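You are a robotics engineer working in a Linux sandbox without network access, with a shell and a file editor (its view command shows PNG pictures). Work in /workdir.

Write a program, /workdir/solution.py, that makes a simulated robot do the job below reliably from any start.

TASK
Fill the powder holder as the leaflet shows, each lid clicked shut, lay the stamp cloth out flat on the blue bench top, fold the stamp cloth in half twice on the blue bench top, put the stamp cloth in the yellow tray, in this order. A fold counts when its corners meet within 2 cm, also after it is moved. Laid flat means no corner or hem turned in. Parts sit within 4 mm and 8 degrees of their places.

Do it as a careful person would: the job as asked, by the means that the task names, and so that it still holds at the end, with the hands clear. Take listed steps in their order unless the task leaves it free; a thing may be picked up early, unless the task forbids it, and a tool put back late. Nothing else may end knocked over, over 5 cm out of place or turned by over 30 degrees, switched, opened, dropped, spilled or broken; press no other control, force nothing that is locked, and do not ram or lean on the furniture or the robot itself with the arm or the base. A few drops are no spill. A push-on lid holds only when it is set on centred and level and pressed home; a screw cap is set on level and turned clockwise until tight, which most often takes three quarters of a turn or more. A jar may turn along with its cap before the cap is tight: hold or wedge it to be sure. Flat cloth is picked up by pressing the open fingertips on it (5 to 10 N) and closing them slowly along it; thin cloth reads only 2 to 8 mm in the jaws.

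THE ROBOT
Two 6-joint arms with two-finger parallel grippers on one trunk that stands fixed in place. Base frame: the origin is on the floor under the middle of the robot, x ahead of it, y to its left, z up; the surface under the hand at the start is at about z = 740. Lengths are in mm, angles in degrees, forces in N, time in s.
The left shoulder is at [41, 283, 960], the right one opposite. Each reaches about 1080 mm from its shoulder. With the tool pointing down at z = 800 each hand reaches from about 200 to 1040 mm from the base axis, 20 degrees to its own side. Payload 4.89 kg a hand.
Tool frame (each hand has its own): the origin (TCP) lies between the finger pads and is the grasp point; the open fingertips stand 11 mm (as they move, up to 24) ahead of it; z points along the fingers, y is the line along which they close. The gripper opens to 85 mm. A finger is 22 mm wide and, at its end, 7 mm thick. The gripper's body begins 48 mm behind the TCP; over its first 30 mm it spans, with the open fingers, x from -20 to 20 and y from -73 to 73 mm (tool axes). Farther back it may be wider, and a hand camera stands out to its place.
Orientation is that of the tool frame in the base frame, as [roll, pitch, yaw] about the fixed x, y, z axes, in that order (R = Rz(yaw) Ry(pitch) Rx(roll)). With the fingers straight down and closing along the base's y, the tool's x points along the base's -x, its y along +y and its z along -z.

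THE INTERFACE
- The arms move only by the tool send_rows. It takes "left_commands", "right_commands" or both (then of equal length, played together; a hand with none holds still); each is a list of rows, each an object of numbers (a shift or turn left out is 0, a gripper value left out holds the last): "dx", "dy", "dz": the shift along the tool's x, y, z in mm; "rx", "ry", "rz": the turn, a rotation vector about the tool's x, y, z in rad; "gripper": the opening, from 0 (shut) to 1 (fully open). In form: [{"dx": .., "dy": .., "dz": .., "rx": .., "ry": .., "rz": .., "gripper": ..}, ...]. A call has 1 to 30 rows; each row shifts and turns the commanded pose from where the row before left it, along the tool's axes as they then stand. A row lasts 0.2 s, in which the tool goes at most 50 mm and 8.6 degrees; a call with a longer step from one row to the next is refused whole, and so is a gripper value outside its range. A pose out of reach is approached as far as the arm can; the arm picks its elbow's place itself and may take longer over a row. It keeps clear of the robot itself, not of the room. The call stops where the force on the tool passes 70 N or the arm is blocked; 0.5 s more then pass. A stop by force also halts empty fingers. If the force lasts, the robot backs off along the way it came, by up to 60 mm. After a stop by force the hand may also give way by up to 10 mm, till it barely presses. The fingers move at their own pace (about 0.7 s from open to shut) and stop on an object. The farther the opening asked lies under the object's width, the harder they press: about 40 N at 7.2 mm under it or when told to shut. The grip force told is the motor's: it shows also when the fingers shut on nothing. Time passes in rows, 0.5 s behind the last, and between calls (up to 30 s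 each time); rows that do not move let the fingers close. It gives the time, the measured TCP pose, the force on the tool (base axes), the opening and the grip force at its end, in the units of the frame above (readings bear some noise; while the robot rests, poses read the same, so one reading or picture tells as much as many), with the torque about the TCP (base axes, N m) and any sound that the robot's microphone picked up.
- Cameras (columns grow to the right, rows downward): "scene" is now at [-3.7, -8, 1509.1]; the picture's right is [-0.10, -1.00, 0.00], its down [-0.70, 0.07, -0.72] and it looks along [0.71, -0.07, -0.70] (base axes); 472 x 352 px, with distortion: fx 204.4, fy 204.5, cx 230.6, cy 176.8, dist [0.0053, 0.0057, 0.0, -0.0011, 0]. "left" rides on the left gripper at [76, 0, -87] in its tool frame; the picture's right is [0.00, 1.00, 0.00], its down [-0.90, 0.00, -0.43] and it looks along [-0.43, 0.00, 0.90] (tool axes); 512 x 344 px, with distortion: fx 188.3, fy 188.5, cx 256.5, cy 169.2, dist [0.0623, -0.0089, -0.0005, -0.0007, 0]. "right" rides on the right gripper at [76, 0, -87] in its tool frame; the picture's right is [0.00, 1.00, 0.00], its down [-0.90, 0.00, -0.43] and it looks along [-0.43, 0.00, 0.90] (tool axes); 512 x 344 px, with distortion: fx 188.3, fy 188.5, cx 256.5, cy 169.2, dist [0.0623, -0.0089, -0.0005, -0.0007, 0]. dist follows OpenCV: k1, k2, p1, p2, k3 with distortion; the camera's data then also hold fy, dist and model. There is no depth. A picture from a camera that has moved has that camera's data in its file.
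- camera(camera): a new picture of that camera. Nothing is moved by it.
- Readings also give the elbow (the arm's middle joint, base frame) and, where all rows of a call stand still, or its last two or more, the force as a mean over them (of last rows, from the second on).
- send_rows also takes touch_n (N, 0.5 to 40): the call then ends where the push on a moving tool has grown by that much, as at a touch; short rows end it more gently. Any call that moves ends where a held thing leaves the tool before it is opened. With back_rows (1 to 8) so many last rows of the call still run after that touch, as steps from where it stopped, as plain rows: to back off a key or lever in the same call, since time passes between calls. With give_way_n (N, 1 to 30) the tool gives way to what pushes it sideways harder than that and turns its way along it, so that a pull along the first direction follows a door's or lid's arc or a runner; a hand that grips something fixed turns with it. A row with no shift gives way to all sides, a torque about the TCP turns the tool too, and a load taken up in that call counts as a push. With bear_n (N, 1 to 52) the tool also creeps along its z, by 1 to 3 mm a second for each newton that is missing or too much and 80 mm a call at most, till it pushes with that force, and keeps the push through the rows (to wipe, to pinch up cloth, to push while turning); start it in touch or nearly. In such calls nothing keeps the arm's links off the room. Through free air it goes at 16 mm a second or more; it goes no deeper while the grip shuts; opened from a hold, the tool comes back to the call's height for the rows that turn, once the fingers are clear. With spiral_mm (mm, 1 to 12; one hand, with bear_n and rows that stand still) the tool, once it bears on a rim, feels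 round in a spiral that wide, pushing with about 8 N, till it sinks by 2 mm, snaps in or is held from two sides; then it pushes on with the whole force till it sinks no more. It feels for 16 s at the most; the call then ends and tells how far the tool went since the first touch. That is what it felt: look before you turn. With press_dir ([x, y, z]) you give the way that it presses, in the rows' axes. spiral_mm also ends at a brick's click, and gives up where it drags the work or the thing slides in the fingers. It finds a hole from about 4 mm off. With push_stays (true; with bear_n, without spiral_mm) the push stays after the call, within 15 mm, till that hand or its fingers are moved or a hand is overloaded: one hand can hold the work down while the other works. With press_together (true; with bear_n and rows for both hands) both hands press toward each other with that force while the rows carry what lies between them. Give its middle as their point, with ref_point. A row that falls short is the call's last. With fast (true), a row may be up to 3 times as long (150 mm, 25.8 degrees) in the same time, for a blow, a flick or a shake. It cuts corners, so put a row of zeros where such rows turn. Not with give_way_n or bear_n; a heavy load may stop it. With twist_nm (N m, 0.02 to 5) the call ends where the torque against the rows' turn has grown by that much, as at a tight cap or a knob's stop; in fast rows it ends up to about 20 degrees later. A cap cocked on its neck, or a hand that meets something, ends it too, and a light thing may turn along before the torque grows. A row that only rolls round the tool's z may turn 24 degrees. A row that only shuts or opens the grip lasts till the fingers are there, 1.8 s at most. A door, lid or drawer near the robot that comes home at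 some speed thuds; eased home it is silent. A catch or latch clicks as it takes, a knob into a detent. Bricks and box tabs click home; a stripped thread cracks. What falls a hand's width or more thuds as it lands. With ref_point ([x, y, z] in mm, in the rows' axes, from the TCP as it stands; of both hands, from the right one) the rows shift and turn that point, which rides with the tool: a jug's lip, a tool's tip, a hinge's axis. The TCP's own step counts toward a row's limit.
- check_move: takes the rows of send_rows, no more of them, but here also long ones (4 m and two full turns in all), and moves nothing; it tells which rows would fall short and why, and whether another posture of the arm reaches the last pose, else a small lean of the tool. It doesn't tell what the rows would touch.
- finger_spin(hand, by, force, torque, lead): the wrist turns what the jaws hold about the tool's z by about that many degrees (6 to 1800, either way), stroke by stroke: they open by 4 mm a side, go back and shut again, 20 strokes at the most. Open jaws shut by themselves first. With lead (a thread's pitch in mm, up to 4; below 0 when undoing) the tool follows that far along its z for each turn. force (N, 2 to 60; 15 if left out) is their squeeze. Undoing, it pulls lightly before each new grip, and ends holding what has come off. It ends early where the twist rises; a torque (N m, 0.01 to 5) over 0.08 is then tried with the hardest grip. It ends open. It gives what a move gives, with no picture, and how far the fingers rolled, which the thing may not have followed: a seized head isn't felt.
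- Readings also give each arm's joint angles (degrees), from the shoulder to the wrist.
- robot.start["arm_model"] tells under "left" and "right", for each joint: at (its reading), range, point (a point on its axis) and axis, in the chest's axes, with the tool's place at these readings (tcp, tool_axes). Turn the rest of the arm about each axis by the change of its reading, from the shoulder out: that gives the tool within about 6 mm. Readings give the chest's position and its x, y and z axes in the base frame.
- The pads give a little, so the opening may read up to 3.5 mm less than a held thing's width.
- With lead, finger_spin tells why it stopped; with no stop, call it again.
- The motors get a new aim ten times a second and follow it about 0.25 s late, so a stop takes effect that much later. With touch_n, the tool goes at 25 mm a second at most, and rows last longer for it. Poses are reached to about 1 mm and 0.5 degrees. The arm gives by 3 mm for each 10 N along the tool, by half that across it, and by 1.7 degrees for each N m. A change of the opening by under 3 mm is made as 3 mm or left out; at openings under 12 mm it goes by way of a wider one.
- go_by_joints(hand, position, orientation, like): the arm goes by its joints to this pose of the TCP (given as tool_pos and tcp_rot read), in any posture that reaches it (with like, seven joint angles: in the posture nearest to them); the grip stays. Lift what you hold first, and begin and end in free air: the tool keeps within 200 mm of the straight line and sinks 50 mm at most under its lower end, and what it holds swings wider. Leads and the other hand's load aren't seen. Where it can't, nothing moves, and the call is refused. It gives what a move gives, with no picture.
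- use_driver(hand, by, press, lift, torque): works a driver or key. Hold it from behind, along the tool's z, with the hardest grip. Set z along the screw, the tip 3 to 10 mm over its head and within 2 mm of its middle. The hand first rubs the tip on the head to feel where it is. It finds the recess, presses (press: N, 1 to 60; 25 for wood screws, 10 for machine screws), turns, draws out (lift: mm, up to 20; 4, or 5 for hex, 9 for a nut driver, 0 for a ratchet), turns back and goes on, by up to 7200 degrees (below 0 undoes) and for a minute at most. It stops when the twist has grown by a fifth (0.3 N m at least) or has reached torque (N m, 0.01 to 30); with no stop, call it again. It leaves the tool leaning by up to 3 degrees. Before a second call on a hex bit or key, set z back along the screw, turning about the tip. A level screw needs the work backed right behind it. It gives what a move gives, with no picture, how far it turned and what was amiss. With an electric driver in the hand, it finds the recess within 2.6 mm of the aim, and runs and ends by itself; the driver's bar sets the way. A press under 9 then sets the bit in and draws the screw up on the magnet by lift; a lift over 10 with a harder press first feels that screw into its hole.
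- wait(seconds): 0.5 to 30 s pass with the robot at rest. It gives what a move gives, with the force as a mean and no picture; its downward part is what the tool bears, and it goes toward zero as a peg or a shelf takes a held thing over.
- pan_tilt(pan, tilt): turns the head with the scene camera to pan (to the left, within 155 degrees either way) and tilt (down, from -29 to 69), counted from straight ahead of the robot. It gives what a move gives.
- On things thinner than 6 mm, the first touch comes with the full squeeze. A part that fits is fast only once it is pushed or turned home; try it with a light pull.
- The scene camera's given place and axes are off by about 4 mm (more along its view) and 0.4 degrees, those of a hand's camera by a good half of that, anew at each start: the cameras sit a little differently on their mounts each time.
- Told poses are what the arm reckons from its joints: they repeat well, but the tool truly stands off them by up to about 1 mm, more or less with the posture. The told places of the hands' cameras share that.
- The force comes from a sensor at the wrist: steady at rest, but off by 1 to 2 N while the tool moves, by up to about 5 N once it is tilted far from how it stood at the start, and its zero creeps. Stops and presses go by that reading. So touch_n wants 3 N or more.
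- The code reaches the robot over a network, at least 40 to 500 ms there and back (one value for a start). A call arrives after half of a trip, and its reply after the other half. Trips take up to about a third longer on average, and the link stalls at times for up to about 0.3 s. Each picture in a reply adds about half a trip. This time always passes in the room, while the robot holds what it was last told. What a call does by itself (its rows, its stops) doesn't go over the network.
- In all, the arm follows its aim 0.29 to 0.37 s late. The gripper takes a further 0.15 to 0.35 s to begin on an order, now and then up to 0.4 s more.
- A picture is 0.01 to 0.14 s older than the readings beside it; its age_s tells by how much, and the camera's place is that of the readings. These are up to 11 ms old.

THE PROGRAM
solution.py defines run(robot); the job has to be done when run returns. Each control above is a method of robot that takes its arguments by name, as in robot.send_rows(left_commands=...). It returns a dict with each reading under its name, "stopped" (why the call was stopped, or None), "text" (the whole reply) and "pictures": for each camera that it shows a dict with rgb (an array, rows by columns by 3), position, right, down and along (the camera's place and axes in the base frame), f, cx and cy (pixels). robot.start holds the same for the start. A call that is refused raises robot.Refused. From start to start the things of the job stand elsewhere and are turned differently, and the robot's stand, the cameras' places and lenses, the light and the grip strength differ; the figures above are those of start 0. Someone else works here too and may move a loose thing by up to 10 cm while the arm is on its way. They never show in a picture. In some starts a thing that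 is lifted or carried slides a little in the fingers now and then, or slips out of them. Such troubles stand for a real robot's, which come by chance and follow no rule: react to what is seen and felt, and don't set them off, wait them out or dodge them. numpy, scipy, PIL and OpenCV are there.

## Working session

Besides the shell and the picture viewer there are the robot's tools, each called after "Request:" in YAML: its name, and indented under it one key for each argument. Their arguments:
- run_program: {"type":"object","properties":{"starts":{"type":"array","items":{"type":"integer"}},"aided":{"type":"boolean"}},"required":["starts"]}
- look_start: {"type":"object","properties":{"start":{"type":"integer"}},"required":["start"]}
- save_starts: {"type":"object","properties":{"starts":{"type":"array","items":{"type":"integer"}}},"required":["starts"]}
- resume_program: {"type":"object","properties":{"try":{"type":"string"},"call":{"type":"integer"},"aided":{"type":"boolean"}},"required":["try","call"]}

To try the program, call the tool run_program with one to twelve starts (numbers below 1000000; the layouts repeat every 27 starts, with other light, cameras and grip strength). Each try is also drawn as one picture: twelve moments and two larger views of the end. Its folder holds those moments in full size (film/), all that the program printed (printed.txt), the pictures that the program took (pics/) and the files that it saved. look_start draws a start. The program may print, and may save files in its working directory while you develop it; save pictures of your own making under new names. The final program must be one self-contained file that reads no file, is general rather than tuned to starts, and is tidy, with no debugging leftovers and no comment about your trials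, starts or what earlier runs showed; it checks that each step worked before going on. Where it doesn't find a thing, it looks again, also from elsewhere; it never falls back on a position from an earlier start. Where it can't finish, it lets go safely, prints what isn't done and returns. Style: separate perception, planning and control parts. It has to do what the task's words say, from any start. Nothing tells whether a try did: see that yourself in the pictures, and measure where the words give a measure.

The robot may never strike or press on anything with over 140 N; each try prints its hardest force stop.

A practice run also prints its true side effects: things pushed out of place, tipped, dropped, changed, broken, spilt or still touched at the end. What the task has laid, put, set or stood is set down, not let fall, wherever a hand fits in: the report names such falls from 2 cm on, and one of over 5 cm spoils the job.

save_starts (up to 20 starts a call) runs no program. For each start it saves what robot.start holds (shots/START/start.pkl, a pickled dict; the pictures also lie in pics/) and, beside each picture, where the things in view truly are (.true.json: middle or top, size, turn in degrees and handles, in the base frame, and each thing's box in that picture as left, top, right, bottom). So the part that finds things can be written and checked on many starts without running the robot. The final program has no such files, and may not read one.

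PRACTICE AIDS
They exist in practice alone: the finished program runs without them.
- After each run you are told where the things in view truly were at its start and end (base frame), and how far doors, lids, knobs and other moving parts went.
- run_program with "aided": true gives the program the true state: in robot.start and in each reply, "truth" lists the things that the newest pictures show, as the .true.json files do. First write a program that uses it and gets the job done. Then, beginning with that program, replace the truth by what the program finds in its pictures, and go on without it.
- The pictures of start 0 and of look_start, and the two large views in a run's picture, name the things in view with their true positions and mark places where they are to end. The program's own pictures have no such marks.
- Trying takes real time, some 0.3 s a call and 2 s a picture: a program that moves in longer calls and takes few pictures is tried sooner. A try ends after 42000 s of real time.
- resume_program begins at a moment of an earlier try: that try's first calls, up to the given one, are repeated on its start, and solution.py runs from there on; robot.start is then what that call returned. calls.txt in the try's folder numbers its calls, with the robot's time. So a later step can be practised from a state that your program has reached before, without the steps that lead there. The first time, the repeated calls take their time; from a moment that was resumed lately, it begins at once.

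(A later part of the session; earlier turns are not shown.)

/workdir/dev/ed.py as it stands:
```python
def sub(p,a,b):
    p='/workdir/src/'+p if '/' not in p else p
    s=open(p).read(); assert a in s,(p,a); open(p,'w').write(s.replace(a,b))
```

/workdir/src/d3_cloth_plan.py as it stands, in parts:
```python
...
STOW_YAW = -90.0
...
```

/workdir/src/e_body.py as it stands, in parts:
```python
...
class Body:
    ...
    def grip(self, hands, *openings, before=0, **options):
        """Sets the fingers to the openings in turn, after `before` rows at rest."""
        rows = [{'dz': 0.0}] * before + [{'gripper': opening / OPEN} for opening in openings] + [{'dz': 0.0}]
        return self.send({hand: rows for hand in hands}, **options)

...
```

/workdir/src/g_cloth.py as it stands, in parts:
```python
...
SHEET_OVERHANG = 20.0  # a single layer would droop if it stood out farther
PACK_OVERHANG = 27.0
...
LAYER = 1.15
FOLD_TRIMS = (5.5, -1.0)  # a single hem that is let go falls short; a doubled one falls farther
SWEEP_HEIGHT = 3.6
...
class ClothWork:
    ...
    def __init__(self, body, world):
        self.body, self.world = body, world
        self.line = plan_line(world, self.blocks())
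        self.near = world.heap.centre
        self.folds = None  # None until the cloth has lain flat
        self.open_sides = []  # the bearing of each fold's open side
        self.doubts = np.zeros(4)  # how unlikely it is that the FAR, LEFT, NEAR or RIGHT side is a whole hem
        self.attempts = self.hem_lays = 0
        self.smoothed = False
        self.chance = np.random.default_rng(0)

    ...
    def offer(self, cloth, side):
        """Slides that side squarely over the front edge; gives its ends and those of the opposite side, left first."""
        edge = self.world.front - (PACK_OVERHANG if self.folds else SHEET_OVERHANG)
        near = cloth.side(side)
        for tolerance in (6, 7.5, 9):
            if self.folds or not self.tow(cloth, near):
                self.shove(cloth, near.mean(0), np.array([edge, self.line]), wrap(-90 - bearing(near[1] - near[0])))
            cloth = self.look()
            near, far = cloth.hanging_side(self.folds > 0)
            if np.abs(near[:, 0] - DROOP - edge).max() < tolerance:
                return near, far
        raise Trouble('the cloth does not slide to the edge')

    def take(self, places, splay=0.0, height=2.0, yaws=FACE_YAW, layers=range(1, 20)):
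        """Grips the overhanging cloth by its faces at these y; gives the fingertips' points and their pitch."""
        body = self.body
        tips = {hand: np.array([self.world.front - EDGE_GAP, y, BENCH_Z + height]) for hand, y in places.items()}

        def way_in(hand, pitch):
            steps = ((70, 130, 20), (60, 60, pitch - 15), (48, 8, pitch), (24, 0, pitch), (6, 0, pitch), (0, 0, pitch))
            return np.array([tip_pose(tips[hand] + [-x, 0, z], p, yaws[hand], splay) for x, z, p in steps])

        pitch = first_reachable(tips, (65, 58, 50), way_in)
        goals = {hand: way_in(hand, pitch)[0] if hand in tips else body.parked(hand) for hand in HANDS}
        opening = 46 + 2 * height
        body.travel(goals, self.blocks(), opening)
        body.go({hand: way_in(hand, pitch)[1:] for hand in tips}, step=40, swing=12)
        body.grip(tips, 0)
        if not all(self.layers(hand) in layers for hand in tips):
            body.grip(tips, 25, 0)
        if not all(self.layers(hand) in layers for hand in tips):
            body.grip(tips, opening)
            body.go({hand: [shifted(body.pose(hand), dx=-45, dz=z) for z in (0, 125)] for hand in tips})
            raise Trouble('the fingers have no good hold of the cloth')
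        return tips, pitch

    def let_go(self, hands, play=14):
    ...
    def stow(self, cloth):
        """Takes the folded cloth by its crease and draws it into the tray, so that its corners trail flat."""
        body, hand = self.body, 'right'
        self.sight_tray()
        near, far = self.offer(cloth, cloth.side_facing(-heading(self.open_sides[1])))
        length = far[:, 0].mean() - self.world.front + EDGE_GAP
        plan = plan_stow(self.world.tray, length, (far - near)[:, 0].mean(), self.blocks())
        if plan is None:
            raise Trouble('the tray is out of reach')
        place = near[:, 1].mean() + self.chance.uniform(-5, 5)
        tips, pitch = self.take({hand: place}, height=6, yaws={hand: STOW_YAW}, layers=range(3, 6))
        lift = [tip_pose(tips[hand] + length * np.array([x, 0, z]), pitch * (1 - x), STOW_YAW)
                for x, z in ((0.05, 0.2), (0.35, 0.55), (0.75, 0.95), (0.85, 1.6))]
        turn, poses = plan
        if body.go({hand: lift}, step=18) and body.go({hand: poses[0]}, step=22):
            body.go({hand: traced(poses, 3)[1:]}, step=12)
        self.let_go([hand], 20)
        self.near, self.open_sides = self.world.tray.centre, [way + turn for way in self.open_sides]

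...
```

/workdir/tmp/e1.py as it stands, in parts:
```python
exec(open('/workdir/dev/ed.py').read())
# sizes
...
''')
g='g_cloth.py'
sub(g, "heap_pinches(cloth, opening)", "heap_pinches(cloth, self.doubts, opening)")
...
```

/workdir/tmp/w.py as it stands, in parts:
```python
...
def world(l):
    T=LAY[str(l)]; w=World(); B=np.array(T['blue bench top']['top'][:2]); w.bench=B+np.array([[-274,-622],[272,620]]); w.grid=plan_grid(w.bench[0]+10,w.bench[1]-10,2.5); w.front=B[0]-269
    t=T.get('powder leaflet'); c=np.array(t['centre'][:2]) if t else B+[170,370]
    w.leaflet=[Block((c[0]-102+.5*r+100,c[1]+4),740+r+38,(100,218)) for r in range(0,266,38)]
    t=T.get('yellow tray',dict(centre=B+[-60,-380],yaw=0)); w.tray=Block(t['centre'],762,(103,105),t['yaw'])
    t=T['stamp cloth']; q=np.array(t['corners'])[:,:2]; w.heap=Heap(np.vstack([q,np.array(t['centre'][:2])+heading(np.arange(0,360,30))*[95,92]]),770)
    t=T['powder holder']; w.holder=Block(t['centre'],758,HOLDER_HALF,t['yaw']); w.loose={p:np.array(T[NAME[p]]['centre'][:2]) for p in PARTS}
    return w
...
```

```bash
cd /workdir && python3 - <<'E'
exec(open('/workdir/dev/ed.py').read())
sub('g_cloth.py', "FOLD_TRIMS = (5.5, -1.0)", "FOLD_TRIMS = (5.0, -1.0)")
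sub('g_cloth.py', "self.attempts = self.hem_lays = 0\n        self.smoothed", "self.attempts = self.hem_lays = self.misses = 0\n        self.smoothed")
sub('g_cloth.py', "edge = self.world.front - (PACK_OVERHANG if self.folds else SHEET_OVERHANG)", "edge = self.world.front - (PACK_OVERHANG + 4 * (self.misses % 2) if self.folds else SHEET_OVERHANG)")
sub('g_cloth.py', """        if not all(self.layers(hand) in layers for hand in tips):
            body.grip(tips, opening)
""", """        if not all(self.layers(hand) in layers for hand in tips):
            self.misses += 1
            body.grip(tips, opening)
""")
sub('g_cloth.py', """no good hold of the cloth')
        return tips, pitch""", """no good hold of the cloth')
        self.misses = 0
        return tips, pitch""")
sub('g_cloth.py', """        place = near[:, 1].mean() + self.chance.uniform(-5, 5)
        tips, pitch = self.take({hand: place}, height=6, yaws={hand: STOW_YAW}, layers=range(3, 6))""",
"""        place = near[:, 1].mean() + self.chance.uniform(-5, 5) + (0, 12, -12)[self.misses % 3]
        layers = range(3 - self.misses // 4, 6 + self.misses // 2)
        tips, pitch = self.take({hand: place}, height=6, yaws={hand: STOW_YAW}, layers=layers)""")
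E
cat src/a_geometry.py src/b_view.py src/c1_parts_sight.py
```

```text
"""Fills the powder holder, then lays the stamp cloth flat, folds it twice and puts it in the tray.

The file runs from geometry over perception and planning to control. Lengths are in mm and angles in
degrees, in the robot's base frame unless said otherwise.
"""
import collections
import contextlib
import itertools

import cv2
import numpy as np
from scipy import ndimage, optimize
from scipy.spatial.transform import Rotation

# ======================================================================================
# Geometry. A pose is [x, y, z, yaw, lean, cant]: at zero angles the fingers point down
# and close along y, with the camera on the robot's side; a negative lean swings the
# fingertips toward the camera's side.
# ======================================================================================

HANDS = ('left', 'right')
SIDE = {'left': 1.0, 'right': -1.0}
UP = np.array([0.0, 0.0, 1.0])
FINGERS_DOWN = np.diag([-1.0, 1.0, -1.0])
OPEN = 85.0


def unit(v):
    return np.asarray(v, float) / max(np.linalg.norm(v), 1e-9)


def wrap(degrees):
    return (degrees + 180.0) % 360.0 - 180.0


def heading(degrees):
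    a = np.radians(degrees)
    return np.stack([np.cos(a), np.sin(a)], -1)


def bearing(v):
    v = np.asarray(v)
    return np.degrees(np.arctan2(v[..., 1], v[..., 0]))


def left_of(v):
    return np.stack([-v[..., 1], v[..., 0]], -1)


def turned(v, degrees):
    way = heading(degrees)
    return np.asarray(v) * way[..., :1] + left_of(np.asarray(v)) * way[..., 1:]


def at_height(xy, z):
    xy = np.asarray(xy, float)[..., :2]
    return np.concatenate([xy, np.broadcast_to(np.asarray(z, float)[..., None], xy.shape[:-1] + (1,))], -1)


def axes_of(pose):
    """The tool's axes (as columns) for one pose or an array of poses."""
    angles = np.asarray(pose, float)[..., 3:] * [1, -1, 1]
    rotation = Rotation.from_euler('ZYX', angles.reshape(-1, 3), degrees=True).as_matrix()
    return (rotation @ FINGERS_DOWN).reshape(angles.shape[:-1] + (3, 3))


def pose_from(position, axes):
    angles = Rotation.from_matrix(axes @ FINGERS_DOWN).as_euler('ZYX', degrees=True)
    return np.concatenate([position, angles * [1, -1, 1]])


def pose_with(local, world, yaw, lean=0.0, cant=0.0):
    """The pose that brings the tool's point `local` to the point `world`."""
    angles = np.stack(np.broadcast_arrays(yaw, lean, cant), -1).astype(float)
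    axes = axes_of(np.concatenate([np.zeros_like(angles), angles], -1))
    position = world - (axes @ np.asarray(local, float)[..., None])[..., 0]
    return np.concatenate(np.broadcast_arrays(position, angles), -1)


def tip_pose(tip, pitch, yaw, lean=0.0, turn=0.0):
    """The pose with the shut fingertips at `tip`, pitched ahead from (yaw, lean), then turned about the vertical."""
    axes = axes_of([0, 0, 0, turn, pitch, 0]) @ FINGERS_DOWN @ axes_of([0, 0, 0, yaw, lean, 0])
    return pose_from(np.asarray(tip, float) - tip_ahead(0) * axes[:, 2], axes)


def shifted(pose, dx=0.0, dy=0.0, dz=0.0):
    return np.asarray(pose, float) + [dx, dy, dz, 0, 0, 0]


def tip_ahead(opening):
    """How far the fingertips stand ahead of the TCP."""
    return float(np.interp(opening, [0, 15, 30, 45, 60, 72, 85], [23.9, 24.1, 23.2, 21.6, 18.6, 15.3, 10.7]))


def arm_posture(hand, pose):
    """Stretch of the arm (mm), roll of its last joint, bearing of its plane, and its two wrist points."""
    pose = np.asarray(pose, float)
    axes = axes_of(pose)
    shoulder = np.array([60.0, 420.0 * SIDE[hand], 960.0])
    outer = pose[..., :3] - 242.0 * axes[..., 2]
    span = outer - shoulder
    aside = np.arcsin(np.minimum(1.0, 134.0 / np.hypot(span[..., 0], span[..., 1])))
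    plane = bearing(span) + SIDE[hand] * np.degrees(aside)
    link = np.cross(axes[..., 2], at_height(heading(plane + 90), 0.0))
    link /= np.linalg.norm(link, axis=-1, keepdims=True)
    inner = outer - 100.0 * link
    ahead = ((inner - shoulder)[..., :2] * heading(plane)).sum(-1)
    roll = np.degrees(np.arctan2((np.cross(link, axes[..., 0]) * axes[..., 2]).sum(-1),
                                 -(link * axes[..., 0]).sum(-1)))
    return np.hypot(ahead, inner[..., 2] - shoulder[2]), roll, plane, inner, outer


def unwound(hand, pose):
    """The same pose, its yaw counted so that going between two such poses keeps the roll in range."""
    pose = np.array(pose, float)
    _, roll, plane, _, _ = arm_posture(hand, pose)
    pose[..., 3] = roll + plane + wrap(pose[..., 3] - roll - plane)
    return pose


def wrist_bend(hand, pose):
    """The reading of the first wrist joint, which grows as the fingers point ahead close to the robot."""
    stretch, _, plane, inner, outer = arm_posture(hand, pose)
    chord = np.arccos(np.clip((inner[..., 2] - 960.0) / stretch, -1, 1))
    forearm = chord + np.arccos(np.clip((stretch ** 2 + 392.0 ** 2 - 425.0 ** 2) / (2 * 392.0 * stretch), -1, 1))
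    link = outer - inner
    return np.degrees(forearm + np.arctan2(link[..., 2], (link[..., :2] * heading(plane)).sum(-1)))


def within_reach(hand, pose, spare=0.0):
    stretch, roll, _, _, _ = arm_posture(hand, pose)
    return (stretch < 808.0 - spare) & (np.abs(roll) < 170.0 - spare / 3) & (wrist_bend(hand, pose) < 265.0)


class Block:
    """Something that stands on the bench: an upright box with rounded corners."""

    def __init__(self, centre, top, half=(0.0, 0.0), turn=0.0, radius=0.0):
        self.centre, self.top, self.turn, self.radius = np.array(centre[:2], float), top, turn, radius
        self.half = np.array(half, float)

    def at(self, local):
        """Where points given along and across the box lie."""
        return self.centre + turned(np.asarray(local, float), self.turn)

    def gap(self, points):
        """Distance from the outline, seen from above."""
        beyond = np.abs(turned(np.asarray(points)[..., :2] - self.centre, -self.turn)) - self.half
        return np.linalg.norm(np.maximum(beyond, 0), axis=-1) + np.minimum(beyond.max(-1), 0) - self.radius

    def distance(self, points):
        return np.hypot(np.maximum(self.gap(points), 0), np.maximum(points[..., 2] - self.top, 0))


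class Heap(Block):
    """A block with the convex outline of some points."""

    def __init__(self, points, top):
        super().__init__(points.mean(0), top)
        hull = cv2.approxPolyDP(cv2.convexHull(np.float32(points)), 3.0, True)[:, 0]
        outward = heading(bearing(np.roll(hull, -1, 0) - hull) - 90)
        self.outward = outward * np.sign(outward[0] @ (hull[0] - self.centre))
        self.limits = (self.outward * hull).sum(1)

    def gap(self, points):
        return (np.asarray(points)[..., :2] @ self.outward.T - self.limits).max(-1)


# ======================================================================================
# Perception: pictures. A colour is (log red/green, log blue/green, log brightness), all
# counted from the bench's blue in the same picture, which takes out light and colour cast.
# ======================================================================================

BENCH_Z = 740.0
GREY = (0.14, -0.12)
COLOURS = {  # hue, the share of it that glare may leave, and the range of brightness
    'blue': ((0.0, 0.0), 1.0, (-9, 9)), 'white': (GREY, 1.0, (0.15, 9)), 'paper': (GREY, 1.0, (-0.15, 9)),
    'black': ((0.08, -0.05), 1.0, (-9, -0.6)), 'gold': ((0.3, -0.52), 0.65, (-0.2, 9)), 'teal': ((-0.62, -0.11), 0.55, (-9, 9)),
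    'red': ((1.08, -0.14), 0.6, (-9, 9)), 'purple': ((0.29, 0.22), 1.0, (-9, 9)), 'violet': ((0.4, 0.38), 0.7, (-9, 9)),
    'brown': ((0.37, -0.31), 0.8, (-0.7, -0.2)), 'wood': ((0.48, -0.52), 0.8, (-9, 9)),
    'yellow': ((0.35, -1.0), 0.8, (-9, 9)), 'slate': ((0.25, -0.2), 0.0, (-9, -0.55))}
GRIPPER_OUTLINE = np.array([[0, 0.62], [0.4, 0.62], [0.46, 0.53], [0.32, 0.37], [0.32, 0.1],
                            [0.48, 0.1], [0.7, 0.33], [1.05, 0.48], [1.5, 0.78], [1.5, 1.1], [0, 1.1]])


def plan_grid(low, high, step):
    """Points of the bench's plane, as an array of rows (x) by columns (y)."""
    return np.stack(np.meshgrid(np.arange(low[0], high[0], step), np.arange(low[1], high[1], step),
                                indexing='ij'), -1)


class View:
    """A hand camera's picture with the camera's place."""

    def __init__(self, picture, cast=None, mount=None):
        u, _, vt = np.linalg.svd(np.array([picture[k] for k in ('right', 'down', 'along')], float))
        self.told = np.array(picture['position'], float), u @ vt
        self.remount(np.zeros(6) if mount is None else mount)
        self.focal = np.array([picture['f'], picture.get('fy', picture['f'])])
        self.middle = np.array([picture['cx'], picture['cy']])
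        self.lens = picture['dist']
        self.rgb = np.asarray(picture['rgb'], np.float32)
        self.clear = np.ones(self.rgb.shape[:2], np.float32)
        for mirror in (1, -1):
            cv2.fillPoly(self.clear, [np.int32(GRIPPER_OUTLINE * [mirror, 1] * self.focal + self.middle)], 0)
        logs = np.log(cv2.GaussianBlur(self.rgb, (0, 0), 0.6) + 6)
        colour = np.dstack([logs[..., 0] - logs[..., 1], logs[..., 2] - logs[..., 1], logs.mean(-1)])
        self.cast = self._commonest(colour) if cast is None else cast
        bench = (np.linalg.norm(colour[..., :2] - self.cast, axis=-1) < 0.06) & (self.clear > 0)
        level = np.percentile(colour[..., 2][bench if bench.sum() > 500 else self.clear > 0], 60)
        self.colour = colour - np.float32([*self.cast, level])
        self.likenesses = {}

    def remount(self, mount):
        """Corrects the camera's told place by a shift (mm) and a turn (degrees) in its own axes."""
        origin, axes = self.told
        self.origin = origin + mount[:3] @ axes
        self.axes = Rotation.from_rotvec(mount[3:], degrees=True).as_matrix() @ axes

    def _commonest(self, colour):
        """The hue that covers most of the surface under the camera."""
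        points = at_height(self.origin[:2] + plan_grid((0, -300), (300, 300), 4), BENCH_Z)
        hues = self.sample(colour, points)[self.sees(points)][:, :2]
        counts, first, second = np.histogram2d(*hues.T, bins=100, range=[[-1, 1], [-1, 1]])
        i, j = np.unravel_index(ndimage.gaussian_filter(counts, 1).argmax(), counts.shape)
        return np.median(hues[np.linalg.norm(hues - [first[i] + 0.01, second[j] + 0.01], axis=1) < 0.06], 0)

    def project(self, points):
        local = (np.asarray(points, float) - self.origin) @ self.axes.T
        x, y = np.moveaxis(local[..., :2] / np.maximum(local[..., 2:], 1e-3), -1, 0)
        k1, k2, p1, p2, k3 = self.lens
        r2 = np.minimum(x * x + y * y, 3.5)
        gain = 1 + r2 * (k1 + r2 * (k2 + r2 * k3))
        bent = np.stack([x * gain + 2 * p1 * x * y + p2 * (r2 + 2 * x * x),
                         y * gain + 2 * p2 * x * y + p1 * (r2 + 2 * y * y)], -1)
        return np.where(r2[..., None] < 3.5, bent * self.focal + self.middle, -1e4)

    def sample(self, image, points):
        """The values of an image of this view's size at a two-dimensional array of points."""
        return cv2.remap(image, self.project(points).astype(np.float32), None, cv2.INTER_LINEAR)

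    def sees(self, points):
        return self.sample(self.clear, points) > 0.99

    def likeness(self, name, width=0.12):
        """How much each pixel looks like the colour, from 0 to 1."""
        if (name, width) not in self.likenesses:
            hue, palest, brightness = COLOURS[name]
            wanted, seen, level = np.float32(hue) - np.float32(GREY), self.colour[..., :2] - GREY, self.colour[..., 2]
            share = np.clip(seen @ wanted / max(wanted @ wanted, 1e-6), palest, 1)
            miss = np.hypot(np.linalg.norm(seen - share[..., None] * wanted, axis=-1),
                            0.7 * (level - np.clip(level, *brightness)))
            self.likenesses[name, width] = np.float32(1 / (1 + (miss / width) ** 4))
        return self.likenesses[name, width]


# ======================================================================================
# Perception: the bench, the holder and the parts.
# ======================================================================================

# `disc` is the radius of the coloured top, `hold` how high the fingertips grip, `seat` the foot's height in place.
Part = collections.namedtuple('Part', 'name colour hole width height disc hold seat handle', defaults=[None])
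POWDERS = (('champagne', 'gold'), ('white', 'white'), ('teal', 'teal'), ('ruby', 'red'))
JARS = [Part(f'{name} jar', colour, k, 42, 34, 17.5, 17, 745) for k, (name, colour) in enumerate(POWDERS)]
LIDS = [Part(f'{colour} lid', colour, k, 44.4, 13, 22, 2, 771) for k, (_, colour) in enumerate(POWDERS)]
TOOLS = [Part('dabber', 'white', 4, 22, 71, 8.5, 24, 745, 'violet'), Part('brush', 'brown', 5, 30, 72, 14, 20, 745, 'black')]
PARTS = JARS + LIDS + TOOLS  # in the leaflet's order

GRID_STEP = 2.5
EDGE_ROUNDING = 5.5
HOLDER_Z = 758.0
HOLDER_HALF = (161.0, 37.0)
HOLDER_RIM = HOLDER_HALF * np.concatenate([np.linspace(a, b, count, endpoint=False) for a, b, count in (
    ((1, 1), (-1, 1), 28), ((-1, 1), (-1, -1), 8), ((-1, -1), (1, -1), 28), ((1, -1), (1, 1), 8))])
HOLES = np.array([[u, 6.0] for u in (-130, -72, -14, 44, 94, 137)])
DOTS = HOLES - [0, 33]
DOT_COLOURS = ('gold', 'paper', 'teal', 'red', 'violet', 'slate')
DOT_RADIUS = 6.5
LEAST_SCORE = 0.4


def blend(views, colour, grid, z, kernel=None):
    """The likeness to a colour over a grid at height z, as a mean of the views; filtered if a kernel is given."""
    points = at_height(grid, z)
    total, weights = 0.0, 1e-3
    for view in views:
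        likeness, seen = view.sample(view.likeness(colour), points), np.float32(view.sees(points))
        if kernel is not None:
            likeness, seen = cv2.filter2D(likeness, -1, kernel), cv2.erode(seen, np.uint8(kernel > 0))
        weight = seen * ((view.origin[2] - z) / np.linalg.norm(points - view.origin, axis=-1)) ** 2
        total, weights = total + likeness * weight, weights + weight
    return total / np.maximum(weights, 0.25)


def disc_scores(views, colour, radius, grid, z):
    """How well a disc of that colour and radius fits at each point of the grid, up to 1."""
    step = grid[1, 0, 0] - grid[0, 0, 0]
    offsets = np.arange(-((radius + 9) // step), (radius + 9) // step + 1) * step
    distance = np.hypot(offsets, offsets[:, None])
    disc, ring = distance < radius * 0.93, (distance > radius + 2) & (distance < radius + 8)
    return blend(views, colour, grid, z, np.float32(disc / disc.sum() - 0.7 * ring / ring.sum()))


def fit_disc(view, colour, radius, centre, z, reach):
    """The exact centre of a disc that lies within `reach` of `centre`; None if none shows there."""
    grid = plan_grid(centre - radius - reach - 9, centre + radius + reach + 10, 1.0)
    scores = disc_scores([view], colour, radius, grid, z) * (np.linalg.norm(grid - centre, axis=-1) < reach)
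    if scores.max() < LEAST_SCORE:
        return None
    centre = grid[scores > scores.max() - 0.02].mean(0)
    ways, radii = heading(np.arange(0, 360, 7.5)), radius + np.arange(-4.5, 4.6, 0.25)
    terms = np.column_stack([ways, np.ones(len(ways))])
    for _ in range(2):
        rays = at_height(centre + ways[:, None] * radii[:, None], z)
        change = ndimage.gaussian_filter1d(view.sample(view.rgb, rays), 3, axis=1, order=1, mode='nearest')
        strength = np.linalg.norm(change, axis=-1)
        peak = np.maximum(strength - 0.7 * strength.max(1, keepdims=True), 1e-9)
        edges = peak @ radii / peak.sum(1) - radius
        fit = optimize.least_squares(lambda x: terms @ x - edges, np.zeros(3), loss='cauchy', f_scale=0.4)
        centre = centre + fit.x[:2]
    return centre if np.median(np.abs(fit.fun)) < 0.7 and abs(fit.x[2]) < 2.6 else None


def largest_patch(mask, grid, least_area):
    """The grid's points in the largest patch of the mask, or None if that is too small."""
    labels, _ = ndimage.label(ndimage.binary_opening(mask, iterations=2))
    points = grid[labels == np.bincount(labels[labels > 0], minlength=2).argmax().clip(1)]
    return points if len(points) * (grid[1, 0, 0] - grid[0, 0, 0]) ** 2 > least_area else None


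def box_round(points, top):
    """The smallest block round the points, turned along its length."""
    centre, size, turn = cv2.minAreaRect(np.float32(points))
    return Block(centre, top, np.sort(size)[::-1] / 2, turn if size[0] > size[1] else turn + 90)


def find_bench(views):
    """The lowest and the highest x and y of the bench top."""
    grid = plan_grid((400, -1000), (1400, 1000), 5.0)
    points = largest_patch(ndimage.binary_closing(blend(views, 'blue', grid, BENCH_Z) > 0.5, iterations=3), grid, 1e5)
    return None if points is None else np.percentile(points, [0.3, 99.7], axis=0)


def find_front(view, rough):
    """The exact x of the bench's front edge, or None where too little of it shows."""
    points = at_height(plan_grid((rough - 16, view.origin[1] - 240), (rough + 16, view.origin[1] + 240), 0.5), BENCH_Z)
    colours = view.sample(view.rgb, points)
    contrast = colours[-8:].mean(0) - colours[:8].mean(0)
    bare = (view.sample(view.likeness('blue'), points[-8:]).min(0) > 0.6) & view.sees(points).all(0)
    bare &= np.linalg.norm(contrast, axis=1) > 25
    rise = (ndimage.gaussian_filter1d(colours, 3, axis=0, order=1, mode='nearest') * contrast).sum(-1)
    return points[rise[:, bare].mean(1).argmax(), 0, 0] if bare.sum() > 100 else None


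def find_leaflet(views, grid):
    """Blocks that step up along the leaflet's sloping face."""
    points = largest_patch(blend(views, 'paper', grid, BENCH_Z + 5) > 0.5, grid, 12000)
    if points is None:
        return []
    foot = np.percentile(points[:, 0], 2) - 2
    right, left = np.percentile(points[points[:, 0] < foot + 30, 1], [0, 100])
    return [Block((foot + 0.5 * rise + 100, (left + right) / 2), BENCH_Z + rise + 38, (100, (left - right) / 2))
            for rise in range(0, 266, 38)]


def find_tray(views, grid):
    points = largest_patch(blend(views, 'yellow', grid, BENCH_Z + 20) > 0.5, grid, 20000)
    return None if points is None else box_round(points, BENCH_Z + 22)


def find_heap(views, grid):
    points = largest_patch(blend(views, 'purple', grid, BENCH_Z + 6) > 0.35, grid, 4000)
    return None if points is None else Heap(points, BENCH_Z + 30)


def find_holder(views, grid, placed):
    """The holder with the placed parts, as a block that is turned from its first hole toward its last; or None."""
    wood = blend(views, 'wood', grid, HOLDER_Z)
    marks = [(wood, HOLDER_RIM[::3] * [0.97, 0.87]), (-wood, HOLDER_RIM[::3] * [1.05, 1.22])]
    marks += [(0.3 * disc_scores(views, colour, DOT_RADIUS, grid, HOLDER_Z).clip(0), dot[None])
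              for dot, colour in zip(DOTS, DOT_COLOURS)]
    marks += [(0.2 * disc_scores(views, part.colour, part.disc, grid, part.seat + part.height), HOLES[[part.hole]])
              for part in placed]

    def best(centres, turns):
        scores = sum(ndimage.map_coordinates(image, np.moveaxis(
            (centres[:, None, None] + turned(points, turns[:, None]) - grid[0, 0]) / GRID_STEP, -1, 0), order=1).mean(-1)
            for image, points in marks)
        i, j = np.unravel_index(scores.argmax(), scores.shape)
        return scores[i, j], centres[i], turns[j]

    middles = grid[::2, ::2][ndimage.uniform_filter(wood, 30)[::2, ::2] > 0.15]
    if not len(middles):
        return None
    _, centre, turn = best(middles, np.arange(0.0, 360, 3))
    score, centre, turn = best(plan_grid(centre - 8, centre + 8, 1.0).reshape(-1, 2), turn + np.arange(-3, 3, 0.5))
    return Block(centre, HOLDER_Z, HOLDER_HALF, wrap(turn)) if score > 0.6 else None


def fit_dots(view, holder, reach):
    """The holder's coloured dots that show in the view, as {number: centre}."""
    found = {k: fit_disc(view, colour, DOT_RADIUS, dot, HOLDER_Z, reach)
             for k, (dot, colour) in enumerate(zip(holder.at(DOTS), DOT_COLOURS))}
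    return {k: centre for k, centre in found.items() if centre is not None}


def fit_holder(view, holder, near):
    """The holder's exact place, best round the point `near`; None if it no longer stands about there."""
    dots = fit_dots(view, holder, 13)
    if len(dots) < 2:
        return None
    seen, model = np.array(list(dots.values())), DOTS[list(dots)]
    weights = 1 / (1 + (np.linalg.norm(seen - near, axis=1, keepdims=True) / 120) ** 2)
    fit = optimize.least_squares(lambda x: (weights * (x[:2] + turned(model, x[2]) - seen)).ravel(),
                                 [*holder.centre, holder.turn], loss='cauchy', f_scale=0.6)
    return Block(fit.x[:2], HOLDER_Z, HOLDER_HALF, fit.x[2]) if np.median(np.abs(fit.fun)) < 2.5 else None


def fit_mount(views, holder):
    """How a camera truly sits on its hand, from views of the holder's dots from several sides; or None."""
    sightings = [(view, dots) for view in views if len(dots := fit_dots(view, holder, 15)) >= 2]
    if len(sightings) < 3 or sum(len(dots) for _, dots in sightings) < 10:
        return None
    pixels = [view.project(at_height(list(dots.values()), HOLDER_Z)) for view, dots in sightings]

    def misses(x):
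        found = [x[:6] / [2.5, 2.5, 4, 0.25, 0.25, 0.25] / 4]
        for (view, dots), seen in zip(sightings, pixels):
            view.remount(x[:6])
            found.append((view.project(at_height(x[6:8] + turned(DOTS[list(dots)], x[8]), HOLDER_Z)) - seen).ravel())
        return np.concatenate(found)

    fit = optimize.least_squares(misses, [0, 0, 0, 0, 0, 0, *holder.centre, holder.turn], loss='soft_l1', f_scale=0.5)
    return fit.x[:6] if np.median(np.abs(fit.fun)) < 0.6 else None


def shows_at(view, part, foot):
    """Whether the part's colour shows where its top would be."""
    points = at_height(foot[:2] + plan_grid((-1, -1), (1.1, 1.1), 0.25) * part.disc / 2, foot[2] + part.height)
    return view.sample(view.likeness(part.colour), points).mean() > 0.35


def part_scores(views, part, grid):
    scores = disc_scores(views, part.colour, part.disc, grid, BENCH_Z + part.height)
    return scores + 0.6 * blend(views, part.handle, grid, BENCH_Z + 12) - 0.2 if part.handle else scores


def find_parts(views, grid, parts, taken):
    """Where those parts stand outside the blocks `taken`; parts of one colour are told apart by their heights."""
    free = np.min([block.gap(grid) for block in taken], 0) > 6
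    options, places = {}, {}
    for part in parts:
        scores = part_scores(views, part, grid) * free
        peaks = (scores == ndimage.maximum_filter(scores, 13)) & (scores > LEAST_SCORE)
        options[part] = [(scores[peaks][k] - LEAST_SCORE, part, grid[peaks][k]) for k in np.argsort(-scores[peaks])[:4]]
    for colour in {part.colour for part in parts}:
        choices = itertools.product(*(options[part] + [None] for part in parts if part.colour == colour))
        choices = [[option for option in choice if option] for choice in choices]
        apart = [choice for choice in choices
                 if all(np.linalg.norm(a[2] - b[2]) > 28 for a, b in itertools.combinations(choice, 2))]
        places.update({part: place for _, part, place in max(apart, key=lambda choice: sum(c[0] for c in choice))})
    return places
```

```bash
cd /workdir && cat src/c3_world.py src/d1_space.py src/d2_parts_plan.py
```

```text
# ======================================================================================
# Perception: all that is known of the bench.
# ======================================================================================

THINGS = ['holder', 'tray', 'cloth'] + [part.name for part in PARTS]


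class World:
    """Where things stand: `loose` holds the parts on the bench, `placed` those in the holder,
    and `unshut` the lids among these that have not yet clicked."""

    def __init__(self):
        self.bench = self.grid = self.front = self.holder = self.tray = self.heap = None
        self.leaflet, self.loose, self.placed, self.unshut = [], {}, [], []

    def update(self, views):
        """Takes in a survey of the bench; gives the names of the things that it does not show."""
        if self.bench is None:
            self.bench = find_bench(views)
            if self.bench is None:
                return THINGS
            self.grid = plan_grid(self.bench[0] + 10, self.bench[1] - 10, GRID_STEP)
            self.front = self.bench[0, 0] + EDGE_ROUNDING
        self.leaflet = find_leaflet(views, self.grid) or self.leaflet
        self.tray = find_tray(views, self.grid) or self.tray
        self.heap = find_heap(views, self.grid)
        holder = find_holder(views, self.grid, self.placed)
        self.holder = holder or self.holder
        wanted = [part for part in PARTS if part not in self.placed]
        self.loose = find_parts(views, self.grid, wanted, [b for b in (holder, self.tray, *self.leaflet[:1]) if b])
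        things = {'holder': holder, 'tray': self.tray, 'cloth': self.heap}
        return [name for name in things if things[name] is None] + [p.name for p in wanted if p not in self.loose]

    def seat(self, part):
        """The middle of the part's foot when it is in its place."""
        return at_height(self.holder.at(HOLES[part.hole]), part.seat)

    def surroundings(self, without=None):
        """All that stands on the bench but the holder."""
        parts = [Block(place, BENCH_Z + part.height, radius=part.width / 2 + 1)
                 for part, place in self.loose.items() if part != without]
        return parts + self.leaflet + [block for block in (self.tray, self.heap) if block]

    def contents(self, without=None):
        """The parts in the holder, but for those that share a hole with the part `without`."""
        return [Block(self.seat(part), part.seat + part.height + 1, radius=max(part.width / 2, part.disc + 1))
                for part in self.placed if without is None or part.hole != without.hole]

    def blocks(self, without=None):
        return self.surroundings(without) + self.contents(without) + [self.holder] * bool(self.holder)

    def room(self, blocks):
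        """A function that gives, for points, their distances from these blocks and from the bench's edges."""
        gaps = np.min([block.gap(self.grid) for block in blocks], 0)

        def room_at(points):
            cells = np.rint((points - self.grid[0, 0]) / GRID_STEP).astype(int).clip(0, np.array(gaps.shape) - 1)
            edges = np.minimum(points - self.bench[0], self.bench[1] - points).min(-1) - 10
            return np.stack([gaps[cells[..., 0], cells[..., 1]], edges], -1)

        return room_at


# ======================================================================================
# Planning: free space and routes.
# ======================================================================================

PARKED = {hand: np.array([570.0, 490.0 * SIDE[hand], 930.0]) for hand in HANDS}
TRAVEL_Z = 860.0


def hand_balls(hand, poses, opening, load=()):
    """Balls that cover the fingers, palm, camera, wrist and load at these poses: their centres and radii."""
    tip, half = tip_ahead(opening), opening / 2
    right_half = [(x, half + 3.5, tip - 4, 4.5) for x in (-7, 0, 7)] + [(x, half + 5, tip - 16, 6) for x in (-6, 6)]
    right_half += [(0, half + 9, tip - 32, 12), (0, half + 14, tip - 50, 16), (0, 40 + half / 3, -60, 21),
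                   (0, 22, -68, 22), (76, 32, -94, 21)]
    balls = np.array(right_half + [(x, -y, z, r) for x, y, z, r in right_half] + [
        (76, 0, -94, 21), (46, 0, -112, 22), (0, 0, -112, 42), (0, 0, -158, 43), (0, 0, -200, 50), (0, 0, -242, 58),
        *load])
    poses = np.asarray(poses, float)
    centres = poses[..., None, :3] + balls[:, :3] @ np.swapaxes(axes_of(poses), -1, -2)
    return np.concatenate([centres, arm_posture(hand, poses)[3][..., None, :]], -2), np.append(balls[:, 3], 60)


def clearance(hand, poses, opening, blocks, load=()):
    """How near the hand comes to the blocks, or its body to the bench, at each pose."""
    centres, radii = hand_balls(hand, poses, opening, load)
    distance = np.where(radii > 10, centres[..., 2] - BENCH_Z, np.inf)
    for block in blocks:
        distance = np.minimum(distance, block.distance(centres))
    return (distance - radii).min(-1)


def hands_apart(left, right, opening=OPEN):
    """How near the two hands come to each other at each pair of poses."""
    (a, a_radii), (b, b_radii) = hand_balls('left', left, opening), hand_balls('right', right, opening)
    distance = np.linalg.norm(a[..., :, None, :] - b[..., None, :, :], axis=-1)
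    return (distance - a_radii[:, None] - b_radii).min((-1, -2))


def traced(poses, count=10):
    """Evenly spaced poses along each leg of a path."""
    return np.concatenate([np.linspace(a, b, count) for a, b in zip(poses, poses[1:])])


def drawn_in(hand, pose):
    """The pose, moved toward the shoulder as far as it takes for the arm to stretch there."""
    poses = pose + np.append(unit([60.0, 420.0 * SIDE[hand]] - pose[:2]), np.zeros(4)) * np.arange(0, 90, 3)[:, None]
    return poses[(arm_posture(hand, poses)[0] < 809).argmax()]


def route(hand, start, goal, opening, blocks, height, load=()):
    """Six poses that lead from start to goal, as low as the height and the blocks allow; None if none are found."""
    goal = unwound(hand, goal)
    wanted = min(8.0, clearance(hand, goal, opening, blocks, load) - 1)
    for z in height + np.arange(0, 130, 14):
        up, over = (drawn_in(hand, shifted(pose, dz=max(z - pose[2], 0))) for pose in (start, goal))
        inward = np.append(unit(PARKED[hand][:2] * [0.1, 0.9] - (up + over)[:2] / 2), np.zeros(4))
        for pull, shares in itertools.product((0, 60, 130, 220, 330), ((0.33, 0.67), (0, 1), (0, 0), (1, 1))):
            vias = up + (over - up) * np.array([[0.33] * 3 + [shares[0]] * 3, [0.67] * 3 + [shares[1]] * 3]) + inward * pull
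            poses = traced([up, *vias, over], 18)
            if within_reach(hand, poses, -3).all() and clearance(hand, poses, opening, blocks, load).min() > wanted:
                return np.array([start, up, *vias, over, goal])
    return None


# ======================================================================================
# Planning: the holder and the parts. A hand reaches farther the more it leans.
# ======================================================================================

LEANS = np.array([0, -10, -20, -28, -35, -44, -52])
LEAN_COSTS = np.array([0.0, 0.02, 0.08, 0.2, 0.5, 2.4, 3.5, 30.0])  # the last stands for out of reach
RELAY_COST = 1.5
CROSSING = 260.0  # how far a hand works on the other hand's side
CAMERA = np.array([76.0, 0.0, -87.0])
SIGHT_Z = 850.0
YAWS = np.arange(0, 360, 7.5)
CLOTH_LINE = 10.0  # the y at which the cloth is best worked
CLOTH_ROOM = (350.0, 250.0)  # how far that work extends behind the front edge, and to either side

Carry = collections.namedtuple('Carry', 'cost hand pick place')
Slide = collections.namedtuple('Slide', 'hand opening width poses goal')


def grip_pose(point, width, yaw, lean):
    """The pose that grips the upright line through `point`, with the fingertips down to its height."""
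    lean = np.asarray(lean, float)
    aside = 11.0 * np.clip(lean / 40, -0.85, 0.85)
    rise = (11.0 - np.abs(aside)) * np.sin(np.radians(np.abs(lean)))
    local = np.stack(np.broadcast_arrays(aside, 0.0, tip_ahead(width)), -1)
    return pose_with(local, point + UP * rise[..., None], yaw, lean)


def seated_pose(world, part, carry):
    return grip_pose(world.seat(part) + UP * part.hold, part.width, *carry.place[3:5])


def sight_pose(pose, target, z, widest=35.0):
    """The pose, turned like the given one and at height z, whose camera looks down on the target past the fingers."""
    pose = np.asarray(pose, float)
    axes, way = axes_of(pose), heading(np.clip(-pose[..., 4:5], 4, widest))
    ray = axes[..., 2] * way[..., 0] - axes[..., 0] * way[..., 1]
    on_ray = target - axes @ CAMERA
    return np.concatenate([on_ray + ray * (z - on_ray[..., 2:]) / ray[..., 2:], pose[..., 3:]], -1)


def hole_sight(world, part, carry, rise):
    """The lowest free pose near a part's hole from which the camera sees the dots past the held part."""
    hand, pose, hole, load = carry.hand, carry.place, part.hole, load_balls(part, carry.pick)
    target = at_height(world.holder.at(DOTS[[hole, hole + (1 if hole < 3 else -1)]].mean(0)), HOLDER_Z)
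    widest = 4 + 10 * np.sin(np.radians(pose[3] - world.holder.turn)) ** 2
    for z in np.arange(826 + rise, 900, 6):
        sight = drawn_in(hand, sight_pose(pose, target, z, widest))
        way = traced([sight, shifted(pose, dz=z - pose[2])])
        if clearance(hand, way, part.width, world.blocks(part) + world.contents(), load).min() > 6:
            break
    return sight


def lean_needed(hand, points):
    """The number of the least lean with which the hand can work at each point."""
    yaws = bearing(points - [60.0, 420.0 * SIDE[hand]])[..., None] + 180 - 22 * SIDE[hand]
    poses = grip_pose(at_height(points, 775.0)[..., None, :], 42, yaws, LEANS)
    good = within_reach(hand, poses, 8) & (points[..., 1:] * SIDE[hand] > -CROSSING)
    return np.argmax(np.concatenate([good, np.ones_like(yaws, bool)], -1), -1)


def grip_options(hand, part, foot, lean, gape, blocks):
    """The poses in which the hand can hold a part that stands at `foot`, with their costs."""
    poses = unwound(hand, grip_pose(foot + UP * part.hold, part.width, YAWS, lean))
    stretch, roll = arm_posture(hand, poses)[:2]
    good = within_reach(hand, poses, 4) & within_reach(hand, sight_pose(poses, foot + UP * part.height, SIGHT_Z), 1)
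    good &= within_reach(hand, shifted(poses, dz=60), 1) & (foot[1] * SIDE[hand] > -CROSSING - 10)
    if not good.any():
        return poses[good], stretch[good]
    room = clearance(hand, poses, part.width + gape, blocks)
    costs = 0.04 * np.maximum(10 - room, 0) + 0.004 * np.maximum(stretch - 780, 0) + 0.0004 * np.abs(roll)
    return poses[good & (room > 1)], costs[good & (room > 1)]


def plan_carry(part, start, end, blocks, hands=HANDS):
    """The best way for one of the hands to take a part from one foothold to another; None if there is none."""
    plans = []
    for hand, (lean, lean_cost) in itertools.product(hands, zip(LEANS, LEAN_COSTS)):
        picks, pick_costs = grip_options(hand, part, start, lean, 12, blocks)
        places, place_costs = grip_options(hand, part, end, lean, 5, blocks)
        if len(picks) and len(places):
            turns = np.abs(arm_posture(hand, picks)[1][:, None] - arm_posture(hand, places)[1])
            costs = lean_cost + pick_costs[:, None] + place_costs + 0.002 * turns + 0.1 * (hand == 'right')
            i, j = np.unravel_index(costs.argmin(), costs.shape)
            plans.append(Carry(costs[i, j], hand, picks[i], places[j]))
    return min(plans, key=lambda plan: plan.cost, default=None)


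def plan_relay(world, part, limit):
    """A carry to a free spot from which the part goes on to its place at under that cost, and the spot; or None."""
    blocks = world.blocks(part)
    start, seat = at_height(world.loose[part], BENCH_Z), world.seat(part)
    spots = plan_grid(world.bench[0] + 45, world.bench[1], 20.0).reshape(-1, 2)
    room = world.room(blocks)(spots).min(1) - part.width / 2
    spots, room = spots[room > 14], room[room > 14]
    leans = {hand: LEAN_COSTS[lean_needed(hand, spots)] for hand in HANDS}
    costs = sum(np.min([np.maximum(leans[h], LEAN_COSTS[lean_needed(h, end[:2])]) for h in HANDS], 0)
                for end in (start, seat)) - 0.01 * np.minimum(room, 50) + 0.001 * np.linalg.norm(spots - start[:2], axis=1)
    for spot in at_height(spots[np.argsort(costs)[:60:3]], BENCH_Z):
        onward = plan_carry(part, spot, seat, blocks)
        first = onward and onward.cost < limit and plan_carry(part, start, spot, blocks)
        if first:
            return first, spot
    return None


def load_balls(part, pose):
    """Balls round the foot of a part that is held in such a pose, in the tool's frame."""
    grip = grip_pose(UP * part.hold, part.width, *pose[3:5])
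    ring = at_height(heading(np.arange(0, 360, 45)) * part.width / 2, 0.0)
    return [(*point, 5.0) for point in (ring - grip[:3]) @ axes_of(grip)]


def filling_cost(world):
    """A function that tells, for places of the holder, how laborious it is to put the loose parts in there."""
    low = world.bench[0] - 200
    leans = {hand: LEAN_COSTS[lean_needed(hand, plan_grid(low, world.bench[1] + 200, 6.0))] for hand in HANDS}

    def cost_at(points):
        cells = np.rint((points - low) / 6.0).astype(int)
        return np.array([leans[hand][cells[..., 0], cells[..., 1]] + 0.1 * (hand == 'right') for hand in HANDS])

    def cost(centres, turns):
        total = 0.0
        for part, place in world.loose.items():
            pick, put = cost_at(place[None]), cost_at(centres + turned(HOLES[part.hole], turns))
            total = total + np.minimum(np.maximum(pick, put).min(0), RELAY_COST + pick.min(0) + put.min(0))
        return total

    return cost


def parking_cost(world):
    """A function that tells, for places of the holder, how much it is in the way of the cloth."""
    def cost(centres, turns):
        rim = centres[:, None] + turned(HOLDER_RIM[::4], turns[:, None])
        inside = np.minimum(world.front + CLOTH_ROOM[0] - rim[..., 0], CLOTH_ROOM[1] - np.abs(rim[..., 1] - CLOTH_LINE))
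        return 0.02 * inside.max(1).clip(0)

    return cost


def holder_grips(world):
    """Ways to hold the holder where it stands: by a wall between two empty holes, or across."""
    holder, used = world.holder, {part.hole for part in world.placed}
    walls = [((HOLES[k] + HOLES[k + 1]) / 2, 749, 90, 44, 14) for k in range(3) if not used & {k, k + 1}]
    across = [((u, 0), 744, 0, OPEN, 74) for u in range(-140, 141, 20)]
    grips = []
    for hand, (local, z, turn, opening, width) in itertools.product(HANDS, walls + across):
        point = at_height(holder.at(local), z)
        flips, leans = (a.ravel() for a in np.meshgrid((0, 180), np.append(LEANS, -LEANS[1:5])))
        poses = unwound(hand, grip_pose(point, width, holder.turn + turn + flips, leans))
        good = within_reach(hand, poses, 3) & within_reach(hand, shifted(poses, dz=75))
        good &= clearance(hand, poses, opening, world.surroundings() + world.contents()) > 3
        costs = 0.0001 * (leans ** 2 + np.abs(poses[:, 3])) + 0.001 * abs(local[0]) + 0.1 * (turn == 0)
        grips += [(cost, hand, opening, width, pose) for cost, pose in zip(costs[good], poses[good])]
    return sorted(grips, key=lambda grip: grip[0])


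def plan_slide(world, cost_of, least_gain):
    """The slide of the holder that lowers a cost most; None if none lowers it by the least gain."""
    holder, others = world.holder, world.surroundings()
    room = world.room(others)
    now = np.append(holder.centre, holder.turn)
    spots = plan_grid(world.bench[0] + 50, world.bench[1] - 50, 12.0).reshape(-1, 2)
    goals = np.array([[*spot, holder.turn + turn] for spot in spots for turn in range(-104, 105, 8)])
    costs = cost_of(goals[:, :2], goals[:, 2]) + np.abs(goals - now) @ [0.0005, 0.0005, 0.002]
    order = np.argsort(costs)
    goals = goals[order[costs[order] < cost_of(now[None, :2], now[None, 2])[0] - least_gain]]

    def gap(places):
        return room(places[:, None, :2] + turned(HOLDER_RIM, places[:, None, 2])).min(1)

    def on_way(moves, shares):
        """Where the holder is after these shares of moves, each given as a goal and how the way there is bent."""
        return now + (moves[..., :3] - now) * np.asarray(shares)[..., None] ** moves[..., 3:] ** [1, -1, 0]

    def along(pose, moves, shares):
        places = on_way(moves, shares)
        turns = places[..., 2] - now[2]
        return np.concatenate([at_height(places[..., :2] + turned(pose[:2] - now[:2], turns), pose[2]),
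                               pose[3:] + turns[..., None] * [1, 0, 0]], -1)

    least = np.minimum(7, gap(now[None])[0] - 3)
    moves = np.array([[*goal, bend] for goal in goals[(gap(goals) > 10).all(1)] for bend in (1, 2.2, 0.45)]).reshape(-1, 4)
    shares = np.linspace(0, 1, 30) ** 1.5
    for share in shares[1:-1]:
        moves = moves[(gap(on_way(moves, share)) > least).all(1)]
    grips = holder_grips(world)
    for chunk in np.array_split(moves, len(moves) // 100 + 1) if grips else ():
        reach = np.array([within_reach(hand, along(pose, chunk[:, None], shares[5::4]), 3).all(1)
                          for _, hand, _, _, pose in grips])
        for k, g in np.argwhere(reach.T):
            _, hand, opening, width, pose = grips[g]
            poses = along(pose, chunk[k], shares[np.r_[0, 1:30:2]])
            if (np.ptp(arm_posture(hand, poses)[1]) < 180 and within_reach(hand, shifted(poses[-1], dz=60))
                    and clearance(hand, poses, opening, others).min() > 3):
                return Slide(hand, opening, width, poses, Block(chunk[k], HOLDER_Z, HOLDER_HALF, chunk[k, 2]))
    return None


def look_poses(hand, target, z, blocks):
    """Free poses at height z that look down on the target, the most upright for each of several turns."""
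    yaws, leans = np.meshgrid(YAWS, [0, -12, -24, -35, -46], indexing='ij')
    poses = unwound(hand, sight_pose(pose_with(np.zeros(3), target, yaws, leans), target, z))
    good = within_reach(hand, poses, 2) & (clearance(hand, poses, OPEN, blocks) > 12)
    poses = np.array([row[fits.argmax()] for row, fits in zip(poses, good) if fits.any()]).reshape(-1, 6)
    return poses[np.argsort(poses[:, 3])]
```

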